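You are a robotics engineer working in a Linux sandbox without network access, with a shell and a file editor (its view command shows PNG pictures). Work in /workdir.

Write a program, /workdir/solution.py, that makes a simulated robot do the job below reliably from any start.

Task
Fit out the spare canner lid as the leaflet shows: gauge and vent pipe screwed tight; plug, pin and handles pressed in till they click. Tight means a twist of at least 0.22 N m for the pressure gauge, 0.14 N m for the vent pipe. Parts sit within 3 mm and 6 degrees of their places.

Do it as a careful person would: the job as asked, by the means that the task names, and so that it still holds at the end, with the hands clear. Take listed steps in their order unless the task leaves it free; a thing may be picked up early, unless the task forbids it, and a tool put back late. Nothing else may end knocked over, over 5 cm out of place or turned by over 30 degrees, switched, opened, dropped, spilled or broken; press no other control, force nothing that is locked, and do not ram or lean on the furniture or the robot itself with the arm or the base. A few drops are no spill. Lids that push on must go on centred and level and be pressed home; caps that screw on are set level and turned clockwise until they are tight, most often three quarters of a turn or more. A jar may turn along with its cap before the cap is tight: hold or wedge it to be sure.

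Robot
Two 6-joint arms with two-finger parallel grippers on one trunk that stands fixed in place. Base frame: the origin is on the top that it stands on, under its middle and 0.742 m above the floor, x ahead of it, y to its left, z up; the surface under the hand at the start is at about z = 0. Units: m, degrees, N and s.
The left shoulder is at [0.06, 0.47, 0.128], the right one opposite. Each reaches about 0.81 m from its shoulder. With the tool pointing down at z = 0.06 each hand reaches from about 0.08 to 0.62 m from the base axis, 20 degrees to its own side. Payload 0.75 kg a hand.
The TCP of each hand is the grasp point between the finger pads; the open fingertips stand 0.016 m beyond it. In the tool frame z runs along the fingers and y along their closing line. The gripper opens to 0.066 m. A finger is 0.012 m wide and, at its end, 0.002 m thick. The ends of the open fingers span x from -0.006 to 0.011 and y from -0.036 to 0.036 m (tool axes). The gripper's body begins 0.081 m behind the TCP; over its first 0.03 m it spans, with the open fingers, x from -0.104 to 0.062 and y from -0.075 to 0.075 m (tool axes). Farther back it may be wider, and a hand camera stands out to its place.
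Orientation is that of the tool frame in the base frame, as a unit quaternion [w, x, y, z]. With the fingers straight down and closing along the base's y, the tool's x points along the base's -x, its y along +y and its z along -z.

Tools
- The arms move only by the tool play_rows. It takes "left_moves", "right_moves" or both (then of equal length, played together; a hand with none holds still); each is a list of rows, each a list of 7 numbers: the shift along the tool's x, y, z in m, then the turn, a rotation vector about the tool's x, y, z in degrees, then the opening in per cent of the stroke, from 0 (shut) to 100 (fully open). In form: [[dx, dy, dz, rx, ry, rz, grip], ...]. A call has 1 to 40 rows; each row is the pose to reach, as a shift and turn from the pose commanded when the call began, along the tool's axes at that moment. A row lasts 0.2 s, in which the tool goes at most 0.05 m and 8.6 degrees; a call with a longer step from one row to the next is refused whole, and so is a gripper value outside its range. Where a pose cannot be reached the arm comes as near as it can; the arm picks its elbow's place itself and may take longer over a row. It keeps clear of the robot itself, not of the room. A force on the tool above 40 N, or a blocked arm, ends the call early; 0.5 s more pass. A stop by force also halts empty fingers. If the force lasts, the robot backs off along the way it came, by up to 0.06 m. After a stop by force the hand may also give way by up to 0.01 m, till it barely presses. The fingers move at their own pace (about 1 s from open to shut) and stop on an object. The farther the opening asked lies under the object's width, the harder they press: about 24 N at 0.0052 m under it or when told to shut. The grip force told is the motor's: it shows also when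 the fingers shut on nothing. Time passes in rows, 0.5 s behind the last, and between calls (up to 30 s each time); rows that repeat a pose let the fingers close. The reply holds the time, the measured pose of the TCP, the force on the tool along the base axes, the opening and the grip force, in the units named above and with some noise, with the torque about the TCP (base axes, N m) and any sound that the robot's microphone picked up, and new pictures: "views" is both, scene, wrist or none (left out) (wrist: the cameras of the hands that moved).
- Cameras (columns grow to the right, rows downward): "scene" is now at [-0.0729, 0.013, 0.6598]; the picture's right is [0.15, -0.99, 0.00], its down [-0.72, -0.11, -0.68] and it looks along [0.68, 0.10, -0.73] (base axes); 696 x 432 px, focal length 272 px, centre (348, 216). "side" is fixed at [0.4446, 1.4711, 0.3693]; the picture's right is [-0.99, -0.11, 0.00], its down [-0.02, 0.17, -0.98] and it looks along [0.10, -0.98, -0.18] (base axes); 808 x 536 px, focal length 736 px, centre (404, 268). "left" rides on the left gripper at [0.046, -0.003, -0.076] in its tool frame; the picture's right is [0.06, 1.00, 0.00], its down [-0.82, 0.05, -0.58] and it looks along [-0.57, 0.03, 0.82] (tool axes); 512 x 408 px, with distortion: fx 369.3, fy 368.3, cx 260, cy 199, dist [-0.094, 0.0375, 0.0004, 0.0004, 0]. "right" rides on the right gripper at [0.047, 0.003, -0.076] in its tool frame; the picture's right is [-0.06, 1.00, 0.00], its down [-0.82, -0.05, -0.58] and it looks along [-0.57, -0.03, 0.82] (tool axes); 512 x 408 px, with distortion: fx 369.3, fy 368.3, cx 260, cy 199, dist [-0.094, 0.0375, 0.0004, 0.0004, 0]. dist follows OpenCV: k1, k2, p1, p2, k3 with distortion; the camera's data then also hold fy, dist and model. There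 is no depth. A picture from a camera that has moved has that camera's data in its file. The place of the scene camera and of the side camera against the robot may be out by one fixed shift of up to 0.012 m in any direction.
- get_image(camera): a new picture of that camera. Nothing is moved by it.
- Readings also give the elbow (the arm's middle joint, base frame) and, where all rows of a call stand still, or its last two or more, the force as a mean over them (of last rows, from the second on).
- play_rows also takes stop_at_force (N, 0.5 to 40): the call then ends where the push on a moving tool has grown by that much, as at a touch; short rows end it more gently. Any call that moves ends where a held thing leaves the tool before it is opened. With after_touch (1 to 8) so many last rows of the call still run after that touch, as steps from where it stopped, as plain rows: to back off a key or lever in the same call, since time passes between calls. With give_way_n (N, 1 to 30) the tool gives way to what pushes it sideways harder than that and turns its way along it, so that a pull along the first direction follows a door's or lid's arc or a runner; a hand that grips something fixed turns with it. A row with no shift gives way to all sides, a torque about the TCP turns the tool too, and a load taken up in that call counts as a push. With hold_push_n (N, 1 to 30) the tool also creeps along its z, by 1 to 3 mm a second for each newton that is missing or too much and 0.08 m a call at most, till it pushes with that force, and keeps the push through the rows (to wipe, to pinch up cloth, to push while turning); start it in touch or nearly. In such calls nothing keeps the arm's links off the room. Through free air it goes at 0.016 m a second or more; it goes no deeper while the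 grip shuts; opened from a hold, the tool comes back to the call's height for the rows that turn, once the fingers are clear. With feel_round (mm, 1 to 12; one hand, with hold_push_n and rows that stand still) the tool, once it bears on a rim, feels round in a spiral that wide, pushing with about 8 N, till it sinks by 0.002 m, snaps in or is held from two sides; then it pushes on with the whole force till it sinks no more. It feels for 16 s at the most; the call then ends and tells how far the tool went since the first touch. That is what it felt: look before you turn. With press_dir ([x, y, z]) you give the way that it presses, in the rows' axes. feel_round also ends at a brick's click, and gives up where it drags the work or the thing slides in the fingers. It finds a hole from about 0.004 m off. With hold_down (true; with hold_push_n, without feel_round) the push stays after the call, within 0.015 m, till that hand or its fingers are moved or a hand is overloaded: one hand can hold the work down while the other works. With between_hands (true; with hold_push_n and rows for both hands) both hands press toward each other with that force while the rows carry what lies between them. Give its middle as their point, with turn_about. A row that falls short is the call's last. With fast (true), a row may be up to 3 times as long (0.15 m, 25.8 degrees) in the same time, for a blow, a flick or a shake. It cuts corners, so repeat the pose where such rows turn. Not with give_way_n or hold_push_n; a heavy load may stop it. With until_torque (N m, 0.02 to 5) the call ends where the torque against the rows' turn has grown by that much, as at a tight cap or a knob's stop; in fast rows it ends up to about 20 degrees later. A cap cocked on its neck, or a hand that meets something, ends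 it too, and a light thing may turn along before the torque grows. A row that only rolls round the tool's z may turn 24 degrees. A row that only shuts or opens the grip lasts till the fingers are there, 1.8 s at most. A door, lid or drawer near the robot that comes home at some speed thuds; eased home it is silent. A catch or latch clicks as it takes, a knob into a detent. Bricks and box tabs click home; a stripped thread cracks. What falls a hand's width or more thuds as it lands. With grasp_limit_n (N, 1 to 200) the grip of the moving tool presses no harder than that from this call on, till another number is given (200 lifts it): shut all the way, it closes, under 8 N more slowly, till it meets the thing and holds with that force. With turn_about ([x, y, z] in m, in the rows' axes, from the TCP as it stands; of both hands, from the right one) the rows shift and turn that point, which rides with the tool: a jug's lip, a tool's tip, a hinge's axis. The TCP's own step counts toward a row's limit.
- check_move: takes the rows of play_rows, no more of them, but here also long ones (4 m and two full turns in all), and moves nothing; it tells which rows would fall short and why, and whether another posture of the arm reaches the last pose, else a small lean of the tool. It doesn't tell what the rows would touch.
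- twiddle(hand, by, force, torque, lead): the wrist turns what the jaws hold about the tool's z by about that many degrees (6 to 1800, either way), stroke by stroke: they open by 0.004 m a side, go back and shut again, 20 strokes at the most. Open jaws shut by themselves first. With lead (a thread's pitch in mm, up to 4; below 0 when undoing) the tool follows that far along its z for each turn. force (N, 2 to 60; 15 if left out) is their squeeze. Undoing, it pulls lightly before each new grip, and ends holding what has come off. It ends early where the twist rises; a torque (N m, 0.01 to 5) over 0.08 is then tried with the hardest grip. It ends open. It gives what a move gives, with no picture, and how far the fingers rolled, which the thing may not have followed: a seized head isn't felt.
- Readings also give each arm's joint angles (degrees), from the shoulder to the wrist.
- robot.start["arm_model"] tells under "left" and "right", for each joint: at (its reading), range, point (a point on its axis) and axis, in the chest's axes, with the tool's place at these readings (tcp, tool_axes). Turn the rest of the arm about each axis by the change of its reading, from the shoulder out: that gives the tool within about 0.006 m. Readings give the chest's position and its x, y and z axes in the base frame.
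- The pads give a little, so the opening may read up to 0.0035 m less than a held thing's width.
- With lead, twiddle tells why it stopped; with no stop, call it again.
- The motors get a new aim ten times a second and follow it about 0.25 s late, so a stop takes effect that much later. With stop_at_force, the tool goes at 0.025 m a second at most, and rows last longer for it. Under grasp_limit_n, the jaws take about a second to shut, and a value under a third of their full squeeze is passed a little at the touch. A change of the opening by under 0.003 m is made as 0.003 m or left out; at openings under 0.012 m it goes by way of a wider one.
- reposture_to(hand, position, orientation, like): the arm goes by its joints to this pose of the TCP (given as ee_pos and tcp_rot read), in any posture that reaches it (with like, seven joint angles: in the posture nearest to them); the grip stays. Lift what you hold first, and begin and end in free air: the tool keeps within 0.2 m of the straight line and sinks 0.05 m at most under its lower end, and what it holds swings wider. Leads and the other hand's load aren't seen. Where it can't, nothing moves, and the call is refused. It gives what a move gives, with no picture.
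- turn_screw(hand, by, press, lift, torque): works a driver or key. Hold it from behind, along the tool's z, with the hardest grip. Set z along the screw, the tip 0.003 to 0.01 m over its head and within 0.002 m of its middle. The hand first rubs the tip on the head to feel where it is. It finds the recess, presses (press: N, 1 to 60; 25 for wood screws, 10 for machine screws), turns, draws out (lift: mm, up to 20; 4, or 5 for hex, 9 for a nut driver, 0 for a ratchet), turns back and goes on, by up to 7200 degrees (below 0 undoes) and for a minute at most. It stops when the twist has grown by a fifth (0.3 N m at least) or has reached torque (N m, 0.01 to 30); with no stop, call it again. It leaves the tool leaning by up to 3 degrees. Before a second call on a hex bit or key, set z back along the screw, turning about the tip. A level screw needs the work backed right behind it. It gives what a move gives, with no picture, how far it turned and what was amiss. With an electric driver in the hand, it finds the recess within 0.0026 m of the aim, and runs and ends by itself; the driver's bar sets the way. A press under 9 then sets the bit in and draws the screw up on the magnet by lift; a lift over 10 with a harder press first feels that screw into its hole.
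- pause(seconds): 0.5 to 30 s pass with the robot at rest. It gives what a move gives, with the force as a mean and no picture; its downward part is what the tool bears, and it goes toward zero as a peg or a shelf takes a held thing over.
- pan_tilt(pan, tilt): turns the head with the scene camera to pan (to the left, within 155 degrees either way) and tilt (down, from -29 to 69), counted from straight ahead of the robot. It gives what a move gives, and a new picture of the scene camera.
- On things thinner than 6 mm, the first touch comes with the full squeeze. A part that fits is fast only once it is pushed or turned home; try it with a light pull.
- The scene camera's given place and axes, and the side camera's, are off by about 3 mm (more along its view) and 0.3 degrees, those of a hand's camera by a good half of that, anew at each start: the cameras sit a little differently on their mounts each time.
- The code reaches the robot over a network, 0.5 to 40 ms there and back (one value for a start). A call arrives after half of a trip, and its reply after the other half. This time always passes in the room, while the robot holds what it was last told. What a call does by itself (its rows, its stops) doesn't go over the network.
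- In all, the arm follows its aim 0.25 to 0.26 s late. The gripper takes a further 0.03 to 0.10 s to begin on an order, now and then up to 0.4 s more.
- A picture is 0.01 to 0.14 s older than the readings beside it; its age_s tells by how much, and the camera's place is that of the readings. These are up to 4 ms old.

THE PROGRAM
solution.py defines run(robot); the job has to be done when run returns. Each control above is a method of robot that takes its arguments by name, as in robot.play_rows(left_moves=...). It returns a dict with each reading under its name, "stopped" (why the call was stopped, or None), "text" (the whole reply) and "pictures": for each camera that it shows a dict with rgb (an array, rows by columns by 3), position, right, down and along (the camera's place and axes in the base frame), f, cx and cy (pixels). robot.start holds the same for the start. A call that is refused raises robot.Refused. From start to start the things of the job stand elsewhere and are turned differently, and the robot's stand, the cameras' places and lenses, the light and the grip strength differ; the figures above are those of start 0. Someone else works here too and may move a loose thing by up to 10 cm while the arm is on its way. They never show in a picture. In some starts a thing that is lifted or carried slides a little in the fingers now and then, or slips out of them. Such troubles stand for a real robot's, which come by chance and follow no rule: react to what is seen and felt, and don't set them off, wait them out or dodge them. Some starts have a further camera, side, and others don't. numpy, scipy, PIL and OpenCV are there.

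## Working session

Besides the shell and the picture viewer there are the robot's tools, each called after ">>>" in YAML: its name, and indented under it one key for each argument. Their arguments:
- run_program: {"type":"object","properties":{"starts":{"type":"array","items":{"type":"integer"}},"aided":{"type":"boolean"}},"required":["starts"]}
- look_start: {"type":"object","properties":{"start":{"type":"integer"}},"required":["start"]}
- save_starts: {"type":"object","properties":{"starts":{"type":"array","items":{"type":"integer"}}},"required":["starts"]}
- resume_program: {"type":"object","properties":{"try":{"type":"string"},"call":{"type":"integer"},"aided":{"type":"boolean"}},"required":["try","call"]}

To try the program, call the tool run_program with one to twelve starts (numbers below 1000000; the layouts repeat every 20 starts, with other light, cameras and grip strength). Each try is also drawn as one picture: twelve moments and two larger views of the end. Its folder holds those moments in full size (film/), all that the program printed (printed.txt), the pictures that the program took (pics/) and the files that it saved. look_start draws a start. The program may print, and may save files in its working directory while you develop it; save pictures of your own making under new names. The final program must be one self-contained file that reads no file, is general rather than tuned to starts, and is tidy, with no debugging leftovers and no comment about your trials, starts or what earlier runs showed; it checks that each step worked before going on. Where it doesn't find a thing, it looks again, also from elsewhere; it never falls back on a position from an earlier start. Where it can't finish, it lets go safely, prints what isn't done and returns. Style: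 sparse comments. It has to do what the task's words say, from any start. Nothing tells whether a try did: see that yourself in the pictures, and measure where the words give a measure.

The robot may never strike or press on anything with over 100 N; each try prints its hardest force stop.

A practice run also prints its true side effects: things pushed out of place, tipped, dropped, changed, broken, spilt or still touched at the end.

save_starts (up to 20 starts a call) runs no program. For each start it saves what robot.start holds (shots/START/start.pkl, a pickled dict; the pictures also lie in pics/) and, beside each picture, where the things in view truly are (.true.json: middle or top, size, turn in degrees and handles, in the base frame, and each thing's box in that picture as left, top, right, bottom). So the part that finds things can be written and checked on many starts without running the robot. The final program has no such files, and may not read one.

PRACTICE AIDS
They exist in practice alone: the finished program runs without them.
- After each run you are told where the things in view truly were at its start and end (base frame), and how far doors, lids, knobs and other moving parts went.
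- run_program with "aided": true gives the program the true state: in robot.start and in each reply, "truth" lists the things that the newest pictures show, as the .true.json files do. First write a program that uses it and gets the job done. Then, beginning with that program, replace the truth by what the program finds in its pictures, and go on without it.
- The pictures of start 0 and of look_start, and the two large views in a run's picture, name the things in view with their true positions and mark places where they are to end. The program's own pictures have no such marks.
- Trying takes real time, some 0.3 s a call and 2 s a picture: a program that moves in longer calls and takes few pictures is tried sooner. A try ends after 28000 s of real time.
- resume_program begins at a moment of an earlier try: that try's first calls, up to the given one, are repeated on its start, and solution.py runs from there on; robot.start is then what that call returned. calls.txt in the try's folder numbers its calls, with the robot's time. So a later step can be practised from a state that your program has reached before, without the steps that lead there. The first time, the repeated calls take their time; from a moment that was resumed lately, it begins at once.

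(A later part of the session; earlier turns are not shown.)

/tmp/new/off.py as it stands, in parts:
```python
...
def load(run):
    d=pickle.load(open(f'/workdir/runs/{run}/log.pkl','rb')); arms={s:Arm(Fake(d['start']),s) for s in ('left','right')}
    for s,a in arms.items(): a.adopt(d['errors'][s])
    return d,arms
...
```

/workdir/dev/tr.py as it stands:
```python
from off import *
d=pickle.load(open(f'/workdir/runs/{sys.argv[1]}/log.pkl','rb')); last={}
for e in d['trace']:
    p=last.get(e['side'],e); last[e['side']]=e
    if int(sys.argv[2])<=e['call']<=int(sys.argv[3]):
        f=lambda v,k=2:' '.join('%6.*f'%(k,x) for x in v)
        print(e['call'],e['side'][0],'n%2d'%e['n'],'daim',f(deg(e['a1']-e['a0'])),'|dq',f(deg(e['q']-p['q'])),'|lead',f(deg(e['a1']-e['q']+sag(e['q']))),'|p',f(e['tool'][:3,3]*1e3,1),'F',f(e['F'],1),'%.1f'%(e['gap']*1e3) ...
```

```bash
cd /workdir/dev; python3 tr.py 038_start60 177 190 | cut -c1-230; echo; python3 tr.py 038_start64 137 153 | cut -c1-230; cd ..; grep -h "stroke\|examine gauge\|MARK before 2" runs/033_start4*/printed.txt | cut -c1-140 | head -60
```

```text
177 r n 2 daim   0.02   0.11   0.10  -0.04  -0.56  -0.10 |dq  -0.01  -0.03  -0.77   0.03  -0.13  -0.03 |lead   0.18  -0.01  -0.05  -0.22  -0.39   0.40 |p    0.0   -1.1  125.4 F   -1.3   -2.6   -0.6 65.9 
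178 r n 2 daim   0.01   0.08   1.15  -0.03  -0.23  -0.07 |dq  -0.01  -0.01   0.96   0.08  -0.63   0.04 |lead   0.21   0.08   0.14  -0.33   0.01   0.29 |p   -0.6   -1.9  120.4 F    1.6    3.5    0.9 65.9 
179 r n 2 daim   0.00   0.00   0.00   0.00   0.00   0.00 |dq  -0.02   0.01  -0.02   0.10   0.07  -0.03 |lead   0.23   0.07   0.16  -0.43  -0.06   0.31 |p   -0.8   -2.0  120.5 F    1.4    4.7    0.5 21.2 may_stop grasp_limit_n
180 r n11 daim   0.00   0.00   0.00   0.00   0.00 -96.87 |dq  -0.73   0.10  -0.18   0.24   0.13 -93.61 |lead   0.96  -0.03   0.34  -0.70  -0.19  -2.95 |p    4.5   -5.0  120.4 F    4.0    9.6    5.1 28.1 
181 r n 2 daim   0.00   0.00   0.00   0.00   0.00   0.00 |dq   0.53  -0.17   0.48  -0.42  -0.29  -2.62 |lead   0.43   0.14  -0.14  -0.27   0.10  -0.33 |p    1.1   -3.7  119.5 F    4.2    6.7    1.6 65.9 may_stop grasp_limit_n
182 r n 5 daim   0.57   1.47  -6.66  -0.49   5.52   0.01 |dq   0.37   0.88  -6.52  -0.45   5.84  -0.44 |lead   0.63   0.74  -0.29  -0.32  -0.22   0.12 |p   -0.5   -2.5  145.2 F   -5.8  -10.5   -2.6 65.9 
183 r n11 daim   0.00   0.00   0.00   0.00   0.00 182.94 |dq   0.17   0.40  -0.15   0.08  -0.18 182.39 |lead   0.46   0.34  -0.14  -0.38  -0.06   0.68 |p   -1.6   -0.5  142.3 F   -0.9   -3.5   -1.1 65.9 
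184 r n 7 daim  -0.65  -2.14   6.68   0.44  -5.19   0.65 |dq  -0.18  -0.91   6.09  -0.05  -4.91   0.59 |lead  -0.02  -0.90   0.46   0.12  -0.35   0.74 |p   -1.0   -3.2  119.2 F    6.0   10.6    0.3 65.9 
185 r n 2 daim   0.07   0.17  -1.09   0.08   0.31   0.06 |dq  -0.15  -0.14   0.04   0.44   0.02   0.50 |lead   0.20  -0.59  -0.67  -0.26  -0.05   0.31 |p   -1.2   -3.3  120.3 F   -1.2   -1.6   -3.1 65.9 
186 r n 2 daim   0.05   0.12  -0.17   0.04  -0.28  -0.92 |dq  -0.02  -0.04  -0.08  -0.07  -0.23  -0.18 |lead   0.26  -0.43  -0.76  -0.15  -0.11  -0.43 |p   -0.3   -2.6  121.0 F   -1.2   -2.0   -2.8 65.9 
187 r n 2 daim   0.00   0.00   0.00   0.00   0.00   0.00 |dq  -0.44  -0.11  -0.56  -0.29   0.37   0.00 |lead   0.71  -0.32  -0.21   0.14  -0.47  -0.44 |p    4.4   -4.8  125.0 F   -2.2   -7.1   -0.4 21.6 may_stop grasp_limit_n
188 r n 2 daim   0.00   0.00   0.00   0.00   0.00  -2.51 |dq   0.04   0.06  -0.33   0.15   0.16  -2.41 |lead   0.67  -0.38   0.12  -0.01  -0.63  -0.54 |p    4.0   -3.9  126.1 F   -3.7   -8.2   -3.9 21.2 
189 r n 5 daim   0.00   0.00   0.00   0.00   0.00  27.25 |dq  -0.12  -0.02   0.37  -0.28  -0.70  26.19 |lead   0.79  -0.36  -0.24   0.26   0.07   0.52 |p    6.4   -3.9  124.4 F    3.5    4.7    0.3 21.2 may_stop until_torque
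190 r n 2 daim   0.00   0.00   0.00   0.00   0.00   0.00 |dq   0.25  -0.07   0.29   0.61  -0.22   0.18 |lead   0.53  -0.29  -0.53  -0.35   0.29   0.34 |p    2.4   -1.7  123.6 F    1.9    4.2   -1.2 65.5 may_stop grasp_limit_n

137 r n 2 daim  -0.00  -0.07  -0.91   0.51   0.39   0.10 |dq  -0.01  -0.04  -0.12   0.70   0.38   0.18 |lead  -0.03   0.32  -0.79   0.03   0.18   0.36 |p   -1.2   -0.5  121.3 F   -3.3   -5.5   -1.7 65.9 
138 r n 2 daim  -0.00  -0.05   0.10  -0.60  -0.39  -0.08 |dq  -0.02  -0.02  -0.06  -0.51  -0.27   0.17 |lead  -0.01   0.29  -0.62  -0.06   0.06   0.11 |p    1.1   -0.3  121.8 F   -1.6   -3.8   -1.3 65.9 
139 r n 2 daim   0.00   0.00   0.00   0.00   0.00   0.00 |dq   0.09   0.08  -0.50  -0.03   0.17   0.08 |lead  -0.10   0.21  -0.12  -0.03  -0.11   0.03 |p    1.0    1.2  123.6 F   -1.1   -1.9    0.4 21.4 may_stop grasp_limit_n
140 r n 5 daim   0.00   0.00   0.00   0.00   0.00 -37.18 |dq  -0.26  -0.07   0.12   0.53  -0.50 -33.95 |lead   0.16   0.27  -0.25  -0.57   0.40  -3.20 |p    2.0    2.1  123.6 F   -0.8    3.1    0.2 28.2 
141 r n 2 daim   0.00   0.00   0.00   0.00   0.00   0.00 |dq   0.02   0.06   0.08  -0.76  -0.11  -2.93 |lead   0.14   0.21  -0.32   0.20   0.50  -0.27 |p    4.3    1.0  122.7 F    1.1    3.0    0.1 65.9 may_stop grasp_limit_n
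142 r n 4 daim   0.36  -0.68  -3.91   0.70   4.87   0.02 |dq   0.33  -0.04  -3.61   0.79   5.23  -0.01 |lead   0.17  -0.43  -0.62   0.10   0.14  -0.24 |p   -3.2   -1.0  141.9 F   -0.6   -2.4   -3.4 65.9 
143 r n11 daim   0.00   0.00   0.00   0.00   0.00 183.18 |dq   0.01  -0.05  -0.37  -0.06  -0.10 182.60 |lead   0.16  -0.39  -0.25   0.17   0.22   0.35 |p   -2.4    0.3  144.3 F    2.5    4.0    0.3 65.9 
144 r n 7 daim  -0.63   0.40   5.06  -0.67  -4.79   0.34 |dq  -0.14  -0.06   5.05  -0.41  -5.11   0.31 |lead  -0.33   0.07  -0.25  -0.08   0.54   0.38 |p   -0.2   -1.3  118.4 F    3.8    6.5    1.0 65.9 
145 r n 2 daim   0.07   0.03  -1.20  -0.04   0.44   0.06 |dq  -0.05   0.13  -1.10  -0.18   1.14  -0.02 |lead  -0.21  -0.03  -0.28   0.06  -0.23   0.47 |p    0.8   -1.6  123.0 F   -3.2   -5.8   -1.2 65.9 
146 r n 2 daim   0.05   0.02   0.90   0.51  -0.65   0.04 |dq   0.01  -0.09   0.10   0.16  -0.65   0.27 |lead  -0.18   0.09   0.52   0.41  -0.23   0.24 |p    1.1    0.4  123.3 F    0.2    1.5    1.1 65.9 
147 r n 2 daim   0.03   0.02   0.28   0.05  -0.08  -0.71 |dq  -0.02   0.05   0.04   0.37  -0.09  -0.45 |lead  -0.12   0.05   0.76   0.09  -0.22  -0.02 |p    0.2    1.0  122.6 F    1.3    3.7    0.8 65.9 
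148 r n 2 daim   0.02   0.01   0.20  -0.46   0.03   0.67 |dq  -0.01  -0.15   1.15  -0.49  -0.61   0.32 |lead  -0.09   0.21  -0.19   0.12   0.42   0.33 |p    0.8   -1.8  117.9 F    2.5    6.1    1.4 65.9 
149 r n 2 daim   0.02   0.01  -1.18   0.48   0.45  -0.59 |dq   0.02  -0.03  -0.40   0.15   0.50  -0.02 |lead  -0.10   0.25  -0.97   0.45   0.37  -0.23 |p    0.0   -1.7  120.3 F   -2.5   -4.6   -2.4 65.9 
150 r n 2 daim   0.00   0.00   0.00   0.00   0.00   0.00 |dq  -0.35   0.08  -0.42   0.26   0.37  -0.07 |lead   0.25   0.17  -0.55   0.20  -0.00  -0.17 |p    2.2   -2.5  121.7 F   -2.6   -5.3    0.8 21.4 may_stop grasp_limit_n
151 r n 2 daim   0.00   0.00   0.00   0.00   0.00  -3.03 |dq   0.03   0.01  -0.05  -0.09  -0.01  -3.04 |lead   0.22   0.16  -0.50   0.29   0.00  -0.15 |p    2.3   -2.3  121.9 F   -2.4   -3.7    0.1 21.4 
152 r n 5 daim   0.00   0.00   0.00   0.00   0.00  22.31 |dq  -0.01   0.09  -0.11   0.08   0.14  21.65 |lead   0.23   0.06  -0.39   0.20  -0.14   0.50 |p    2.1   -2.3  121.6 F   -1.5   -4.0   -0.2 21.4 may_stop until_torque
153 r n 2 daim   0.00   0.00   0.00   0.00   0.00   0.00 |dq   0.02  -0.14   0.24   0.21  -0.45   0.27 |lead   0.21   0.20  -0.63  -0.00   0.31   0.23 |p    1.7   -1.3  121.6 F   -1.3   -3.3   -2.0 65.6 may_stop grasp_limit_n
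92|256 examine gauge 3 (0.77) (182.83 -232.13 20.80) true-est (0.17 0.13 -0.80) tilt 105/104.7 yaw 81.0
131|347 examine gauge 3 (0.69) (-0.24 -0.81 102.79) true-est (0.24 -0.19 0.21) tilt 0/0.3 yaw -105.0
136|369   stroke 176.26 (0.71 1.96 57.65) 0.11 21.30
144|397   stroke 356.53 (0.07 0.34 60.39) 0.14 21.30
153|425   stroke 536.26 (0.08 0.35 60.58) 0.11 21.30
160|454   stroke 716.52 (0.16 0.34 59.67) 0.12 21.30
168|481   stroke 896.09 (-0.06 0.73 59.63) 0.13 21.30
176|510   stroke 1076.30 (0.05 0.11 63.24) 0.18 21.30
187|534   stroke 1089.67 (0.28 1.42 61.53) 0.77 21.30
189|537 MARK before 2
249|744   stroke 79.91 (-0.15 -0.39 19.89) 0.06 25.50
255|760   stroke 159.05 (0.25 0.04 19.28) 0.13 25.80
260|775   stroke 238.77 (0.92 0.61 18.60) 0.07 24.00
266|792   stroke 317.77 (-0.15 -0.38 19.49) 0.07 24.00
271|807   stroke 397.15 (0.32 0.51 20.00) 0.11 24.30
280|824   stroke 476.08 (1.11 1.63 19.39) 0.12 25.20
285|837   stroke 555.26 (0.30 0.34 19.06) 0.15 25.80
289|851   stroke 634.58 (0.99 0.56 18.95) 0.09 24.30
295|867   stroke 713.52 (0.89 1.27 18.93) 0.08 24.30
300|883   stroke 792.50 (-0.07 -0.42 19.03) 0.10 25.50
305|897   stroke 872.03 (0.31 0.39 19.22) 0.10 25.80
311|915   stroke 950.68 (0.44 0.12 18.79) 0.11 24.30
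315|930   stroke 1030.12 (0.04 0.01 18.90) 0.13 24.60
321|954   stroke 1111.18 (1.09 1.57 18.53) 0.49 24.30
85|248 examine gauge 3 (0.73) (169.84 -378.69 19.15) true-est (-0.84 0.69 -0.15) tilt 100/99.8 yaw 54.0
119|356 examine gauge 3 (0.69) (-0.39 0.79 101.93) true-est (0.39 -0.79 1.07) tilt 0/0.6 yaw -106.0
128|382   stroke 165.14 (-0.49 -0.12 61.36) 0.10 21.30
135|408   stroke 345.15 (-0.48 0.23 60.23) 0.07 21.30
143|435   stroke 525.09 (-0.40 -0.27 60.05) 0.12 21.30
151|463   stroke 704.71 (-0.33 -1.33 61.80) 0.13 21.30
159|491   stroke 884.43 (-0.23 -1.25 60.77) 0.10 21.30
169|521   stroke 1064.73 (-0.09 0.26 60.47) 0.06 21.30
180|546   stroke 1086.81 (0.15 1.36 62.40) 0.65 21.60
182|549 MARK before 2
240|751   stroke 80.24 (0.23 0.15 17.50) 0.06 26.00
249|769   stroke 160.01 (-0.16 -0.29 20.73) 0.05 25.50
253|785   stroke 239.68 (0.33 0.30 20.04) 0.07 24.20
257|799   stroke 319.37 (0.13 0.10 20.14) 0.07 24.60
261|814   stroke 399.30 (0.24 -0.20 19.15) 0.08 25.70
266|831   stroke 478.66 (-0.15 -0.29 19.15) 0.10 25.70
270|845   stroke 558.31 (0.54 0.21 18.94) 0.07 24.40
274|860   stroke 637.33 (0.05 -0.19 18.95) 0.11 24.40
279|882   stroke 716.83 (0.21 1.33 19.11) 0.08 25.30
288|902   stroke 796.19 (0.01 1.12 19.12) 0.07 26.00
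293|917   stroke 876.03 (-0.37 0.11 18.94) 0.05 25.50
297|934   stroke 955.58 (-0.96 -0.79 18.85) 0.09 24.60
302|951   stroke 1034.96 (-0.57 -0.06 18.71) 0.09 24.90
311|978   stroke 1116.98 (1.30 2.58 18.26) 0.46 24.90
322|1003   stroke 1146.96 (0.63 0.46 17.29) 0.50 24.40
93|295 examine gauge 3 (0.78) (42.44 -381.05 18.05) true-est (1.56 0.05 -0.05) tilt 101/101.0 yaw 49.0
128|390 examine gauge 3 (0.76) (0.24 -1.20 102.54) true-est (-0.24 0.20 0.46) tilt 0/0.2 yaw -136.0
135|403 examine gauge 3 (0.74) (0.37 -1.51 102.22) true-est (-0.37 0.51 0.78) tilt 0/0.2 yaw -136.0
142|416 examine gauge 3 (0.69) (0.72 -1.18 101.46) true-est (-0.72 0.18 1.54) tilt 0/0.5 yaw -136.0
149|429 examine gauge 3 (0.73) (0.15 -1.01 102.02) true-est (-0.15 0.01 0.98) tilt 0/0.4 yaw -136.0
156|443 examine gauge 3 (0.72) (0.07 -0.77 101.72) true-est (-0.07 -0.23 1.28) tilt 0/0.4 yaw -136.0
163|456 examine gauge 3 (0.73) (0.06 -0.86 102.13) true-est (-0.06 -0.14 0.87) tilt 0/0.3 yaw -136.0
170|468 examine gauge 3 (0.74) (0.09 -0.79 101.92) true-est (-0.09 -0.21 1.08) tilt 0/0.5 yaw -136.0
177|482 examine gauge 3 (0.75) (0.35 -0.93 101.94) true-est (-0.35 -0.07 1.06) tilt 0/0.4 yaw -136.0
184|495 examine gauge 3 (0.72) (0.18 -0.94 101.97) true-est (-0.18 -0.06 1.03) tilt 0/0.5 yaw -136.0
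191|508 examine gauge 3 (0.74) (0.05 -0.90 101.99) true-est (-0.05 -0.10 1.01) tilt 0/0.3 yaw -136.0
```

View /workdir/runs/038_start74/film.png

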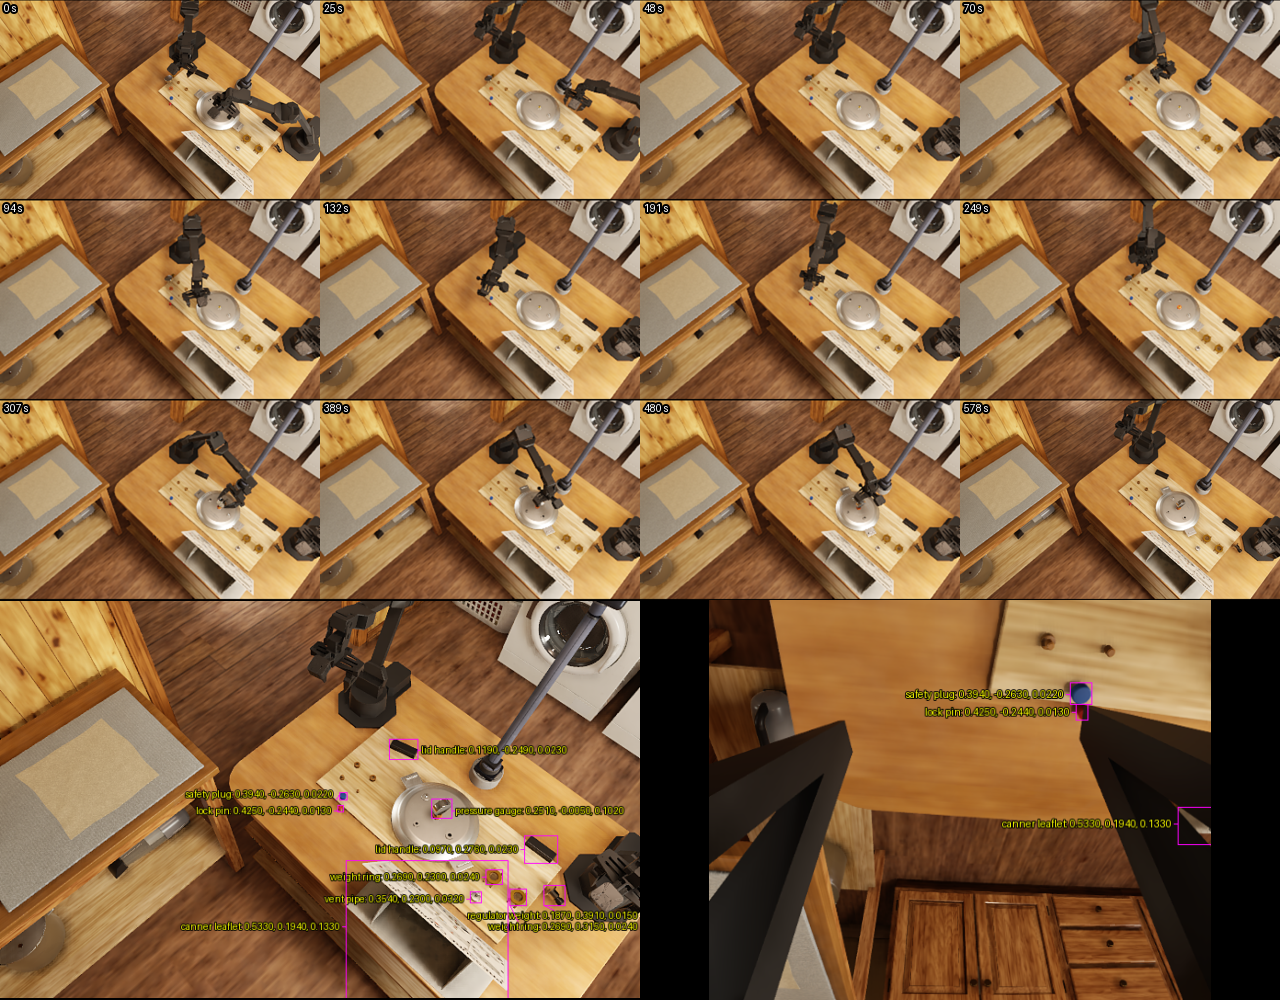

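```bash
cd /workdir/dev; cat > q4.py <<'E'
from off import *
for run in sys.argv[1:]:
    d,arms=load(run); last=None
    for e in d['log']:
        for t in e.get('truth') or []:
            if t['name']=='spare canner lid':
                s=(tuple(t['centre']),t['yaw'])
                if s!=last: print(run,e['call'],e['tag'],s)
                last=s
E
python3 q4.py 038_start39 038_start60 038_start64 038_start74 033_start41 033_start42 033_start49| awk '{c[$1]++; if(c[$1]<9)print}'
```

```text
038_start39 4 cal ((0.345, -0.005, 0.042), -90.0)
038_start39 97 held ((0.34, -0.009, 0.042), -90.0)
038_start39 409 round ((0.339, -0.012, 0.042), -90.0)
038_start39 466 round ((0.335, -0.016, 0.042), -90.0)
038_start39 592 round ((0.333, -0.018, 0.042), -90.0)
038_start60 4 cal ((0.345, -0.005, 0.042), -90.0)
038_start60 82 round ((0.344, -0.006, 0.042), -90.0)
038_start60 166 round ((0.344, -0.007, 0.042), -90.0)
038_start60 262 survey ((0.35, -0.008, 0.042), -21.0)
038_start64 4 cal ((0.295, -0.005, 0.042), -90.0)
038_start64 211 survey ((0.297, -0.005, 0.042), -83.0)
038_start64 589 held ((0.296, -0.003, 0.042), -83.0)
038_start64 714 round ((0.295, -0.003, 0.042), -82.0)
038_start64 793 held ((0.293, -0.001, 0.051), -82.0)
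038_start64 795 held ((0.298, -0.001, 0.057), -84.0)
038_start64 797 held ((0.298, 0.001, 0.056), -84.0)
038_start64 799 held ((0.299, 0.002, 0.057), -84.0)
038_start74 4 cal ((0.245, -0.005, 0.042), -90.0)
033_start41 4 cal ((0.245, -0.005, 0.042), -90.0)
033_start41 127 round ((0.245, -0.006, 0.042), -90.0)
033_start42 4 cal ((0.245, -0.005, 0.042), -90.0)
033_start42 185 survey ((0.245, -0.004, 0.042), -90.0)
033_start49 4 cal ((0.245, -0.005, 0.042), -90.0)
033_start49 118 round ((0.245, -0.004, 0.042), -90.0)
033_start49 236 round ((0.246, -0.004, 0.042), -90.0)
033_start49 325 round ((0.245, -0.004, 0.042), -90.0)
```

```bash
cd /workdir; awk -F'|' '$1>=690 && $1<=850' runs/038_start64/printed.txt | cut -c1-150; cd dev; python3 tr.py 038_start64 788 800 | cut -c1-230
```

```text
693|976 at [0.1 0.4 0.6 -0.2 -0.0 0.3]
694|978 grip [0.5 0.4 0.5 -0.2 0.1 0.3] 25.90 27.00 33.40
696|982 held 0.64 241 [0.1 -0.1 -0.1 0.1 0.2 0.0] 25.90 true-est (-0.12 -0.07 -1.26) tilt 36/36.2 yaw 152.0
698|991 held 0.77 239 [-0.0 0.1 -0.2 0.1 0.0 0.0] 25.90 true-est (-0.51 0.27 -1.35) tilt 0/0.2 yaw 56.0
698|991 aside 0.43 306 (-0.14 0.63 1.26)
699|994   settled [0.7 0.1 10.2 -0.4 -0.1 0.0]
704|1000   settled [0.2 0.1 8.1 0.0 0.1 0.1]
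705|1002   to 4.63 [0.4 0.0 7.1 -0.0 -0.1 0.2]
706|1004   to 1.57 [0.3 0.1 7.1 0.1 -0.1 0.0]
708|1046   STOPPED stopped in row 3 (left hand): it sank and bears again, or is held from two sides; the commanded pose is now the measured one
709|1049   felt [2.2 -9.2 -2.7 -1.7 -0.9 2.0]
718|1065 lid 0.38 527 [0.6 2.0 -0.0 -0.0 -0.0 1.2]
718|1067 examine vent pipe 3 (0.43 0.71) (8.25 63.27 73.51) true-est (-0.25 0.73 0.49) tilt 10/10.4 yaw 41.0
718|1067 off [5.7 -9.4 -1.4 14.1 -3.0 155.3] 10.36
719|1075 plan vent pipe 0.94 (0, 0, 2.5, 0) direct
722|1080 pre 0.67 206 0.70 [-0.3 -0.4 -0.8 -1.2 0.8 0.0] [-0.2 0.0 -0.8 -0.2 0.5 -0.0]
730|1097 at [0.2 0.9 -4.4 -0.5 -1.0 0.2]
730|1097 TROUBLE vent pipe something is in the way
740|1121 lid 0.41 434 [0.2 2.1 -0.0 -0.0 -0.0 1.9]
740|1121 examine vent pipe 3 (0.67) (8.27 63.73 74.94) true-est (-0.27 -0.73 -0.94) tilt 10/9.9 yaw 41.0
740|1121 off [7.1 -9.2 -0.1 13.2 -3.1 152.9] 9.87
740|1125 plan vent pipe 0.92 (0, 0, 6, 0) direct
743|1135 pre 0.67 236 0.67 [-0.3 0.0 -1.1 -0.5 0.2 0.0] [-0.2 0.1 -0.7 -0.2 0.1 0.0]
749|1141 at [-0.4 -0.0 -0.1 -0.4 -0.1 0.1]
750|1145 grip [-1.5 -5.4 0.4 -0.1 0.2 0.7] 24.30 27.00 33.00
752|1150 held 0.59 218 [4.6 0.3 -0.1 -0.1 4.1 0.0] 24.00 true-est (-0.36 0.56 0.75) tilt 11/12.9 yaw 29.0
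754|1156 held 0.73 222 [-0.1 0.2 -0.0 0.1 -1.9 -0.0] 24.00 true-est (-0.85 -0.09 0.11) tilt 2/1.8 yaw 56.0
754|1156 aside 0.51 142 (-0.13 -0.16 0.68)
756|1159   settled [-0.2 -0.4 10.3 0.2 0.2 -0.1]
765|1169   settled [0.4 0.8 8.0 -0.1 -0.2 -0.0]
766|1171   to 4.63 [-0.2 0.4 5.8 0.2 0.3 0.4]
767|1174   to 1.57 [-0.4 0.6 5.8 0.5 0.5 0.6]
770|1225   felt [6.8 0.7 1.3 2.5 1.8 0.8]
779|1243 lid 0.31 540 [0.0 2.1 -0.0 -0.0 -0.0 2.1]
779|1243 examine vent pipe 3 (0.66) (-9.47 73.60 79.40) true-est (0.47 -0.60 -0.40) tilt 0/0.2 yaw 62.0
779|1243 off [-7.3 -0.2 4.1 0.2 -0.2 84.8] 0.21
779|1245 plan vent pipe 0.24 (0, 0, 9, 0) direct
782|1250 pre 0.57 251 0.62 [-0.2 -0.2 0.3 -0.5 1.1 -0.0] [0.1 -0.0 0.3 0.2 0.2 -0.0]
790|1259 at [0.4 0.3 0.0 -0.2 0.1 0.1]
791|1261 grip [1.8 -0.2 0.1 -0.1 0.7 0.2] 24.60 27.00 33.00
793|1268 held 0.76 225 [2.6 0.1 0.1 0.4 0.9 0.0] 24.00 true-est (0.33 -0.31 -1.71) tilt 4/3.6 yaw 54.0
795|1275 held 0.69 202 [0.4 -0.1 -0.8 0.9 6.0 0.0] 24.00 true-est (-0.49 -0.45 -1.24) tilt 7/6.3 yaw 56.0
797|1281 held 0.70 192 [0.3 -0.2 -0.6 0.8 5.4 0.0] 24.30 true-est (-0.22 -0.46 -1.34) tilt 6/6.1 yaw 55.0
799|1287 held 0.60 185 [-0.1 -0.2 -0.2 0.5 6.1 0.0] 24.30 true-est (-0.10 -0.91 -0.75) tilt 7/6.3 yaw 53.0
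801|1294 held 0.57 183 [0.6 -0.3 -0.8 0.4 9.6 -0.0] 24.30 true-est (0.09 -0.44 -0.98) tilt 7/10.2 yaw 53.0
801|1294 TROUBLE vent pipe it sits badly in the fingers
815|1337 examine vent pipe 3 (0.65) (-5.98 71.01 79.49) true-est (-0.02 -0.01 -0.49) tilt 0/0.3 yaw 52.0
815|1339 plan vent pipe 0.54 (0, 0, 9, 0) direct
818|1346 pre 0.56 242 0.62 [0.2 0.2 -0.8 0.7 -0.7 -0.0] [0.1 -0.0 -0.4 -0.1 -0.1 -0.0]
826|1353 at [0.2 0.1 -0.6 -0.0 -0.2 -0.0]
827|1356 grip [0.5 0.7 -0.3 0.2 -0.0 0.2] 24.30 27.00 32.90
829|1364 held 0.76 226 [0.7 -0.2 0.4 0.5 1.0 0.0] 24.00 true-est (0.06 0.20 -1.13) tilt 4/3.6 yaw 55.0
831|1369 held 0.69 200 [0.1 -0.2 -0.4 0.7 6.2 0.0] 24.00 true-est (-0.26 -0.84 -1.70) tilt 7/6.3 yaw 53.0
833|1375 held 0.74 185 [0.5 -0.2 -0.8 0.5 6.2 0.0] 24.30 true-est (0.24 -0.52 -1.09) tilt 7/6.5 yaw 52.0
835|1381 held 0.67 179 [-0.1 -0.2 -0.2 0.3 5.9 0.0] 24.30 true-est (0.01 -0.33 -1.56) tilt 7/6.5 yaw 51.0
837|1388 held 0.67 177 [0.6 -0.2 -0.9 0.5 9.8 -0.1] 24.30 true-est (-0.25 0.45 -0.16) tilt 7/9.9 yaw 52.0
837|1388 TROUBLE vent pipe it sits badly in the fingers
788 l n 2 daim  -0.01  -0.08   0.82   0.12   0.03  -0.12 |dq   0.02   0.05   0.13   0.23  -0.32  -0.57 |lead   0.06  -0.16  -0.04   0.45  -0.10  -0.10 |p   -8.2   72.9   74.6 F    1.8   -0.8    0.5 41.0 
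789 l n 2 daim  -0.00  -0.06  -0.10  -0.44   0.45   0.86 |dq   0.01  -0.04   0.06  -0.45   0.27   0.42 |lead   0.04  -0.18  -0.20   0.46   0.09   0.34 |p  -10.0   73.3   74.7 F    1.0   -3.1    0.4 41.0 
790 l n 2 daim  -0.00  -0.04  -0.07   0.44  -0.03   0.04 |dq  -0.02  -0.04   0.07   0.38   0.03   0.10 |lead   0.06  -0.18  -0.34   0.52   0.02   0.27 |p   -9.3   74.2   74.7 F    1.2   -2.2    0.2 41.0 
791 l n 2 daim   0.00   0.00   0.00   0.00   0.00   0.00 |dq  -0.02   0.12  -0.18  -0.08   0.67   0.07 |lead   0.08  -0.30  -0.16   0.60  -0.65   0.20 |p  -10.4   75.3   74.6 F   -0.7    1.3   -0.4 24.6 may_stop grasp_limit_n
792 l n 9 daim  -0.06  -2.63  -4.34  -0.05   5.87   0.02 |dq  -0.17  -0.15  -2.71  -0.09   4.65   0.18 |lead   0.20  -2.78  -1.79   0.64   0.67   0.05 |p  -12.8   76.4   89.5 F    0.5   -3.2  -16.7 24.0 
793 l n 1 daim   0.00   0.00   0.00   0.00   0.00   0.00 |dq   0.00   0.10  -0.21  -0.02   0.26  -0.04 |lead   0.19  -2.87  -1.58   0.66   0.41   0.09 |p  -12.9   76.3   89.8 F    1.9   -4.2  -16.5 24.0 views
794 l n 3 daim   1.37  -2.16   2.27  -0.62  -3.09  -5.05 |dq   0.82  -2.07   1.23  -0.24  -2.58  -4.32 |lead   0.75  -1.29   0.02   0.29  -0.08  -0.64 |p   -5.8   75.6  100.0 F    5.8  -12.5  -13.3 24.0 
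795 l n 1 daim   0.00   0.00   0.00   0.00   0.00   0.00 |dq   0.02   0.03  -0.05   0.00   0.08  -0.10 |lead   0.73  -1.32   0.07   0.28  -0.16  -0.53 |p   -5.7   75.7  100.0 F    4.8  -11.4  -14.4 24.0 views
796 l n 5 daim   0.39  -4.09   6.71  -0.43  -8.78   0.96 |dq   0.37  -3.90   6.67  -0.47  -8.41   0.06 |lead   0.75  -1.41   0.12   0.33  -0.49   0.37 |p   -5.6   78.5   98.3 F    5.2  -11.5  -13.3 24.3 
797 l n 1 daim   0.00   0.00   0.00   0.00   0.00   0.00 |dq   0.02   0.02  -0.06  -0.06   0.09   0.04 |lead   0.73  -1.44   0.18   0.39  -0.58   0.33 |p   -5.6   78.5   98.4 F    5.0  -10.9  -14.0 24.3 views
798 l n 4 daim  -0.34  -3.52   5.65   0.69  -8.05  -0.16 |dq   0.01  -3.77   6.13   0.45  -8.31   0.33 |lead   0.38  -0.97  -0.30   0.62  -0.29  -0.16 |p   -5.0   80.6   99.4 F    6.1  -10.8  -14.5 24.3 
799 l n 1 daim   0.00   0.00   0.00   0.00   0.00   0.00 |dq   0.01   0.03  -0.05  -0.03   0.08   0.01 |lead   0.37  -1.00  -0.25   0.64  -0.37  -0.17 |p   -5.0   80.6   99.5 F    4.8  -10.3  -14.1 24.3 views
800 l n 5 daim  -0.57  -3.05   5.59   0.66  -8.67  -1.48 |dq  -0.15  -3.17   5.57   0.94  -8.17  -1.34 |lead  -0.04  -0.93  -0.16   0.35  -0.84  -0.32 |p   -4.3   81.9   99.9 F    6.7   -9.2  -14.1 24.3 
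```

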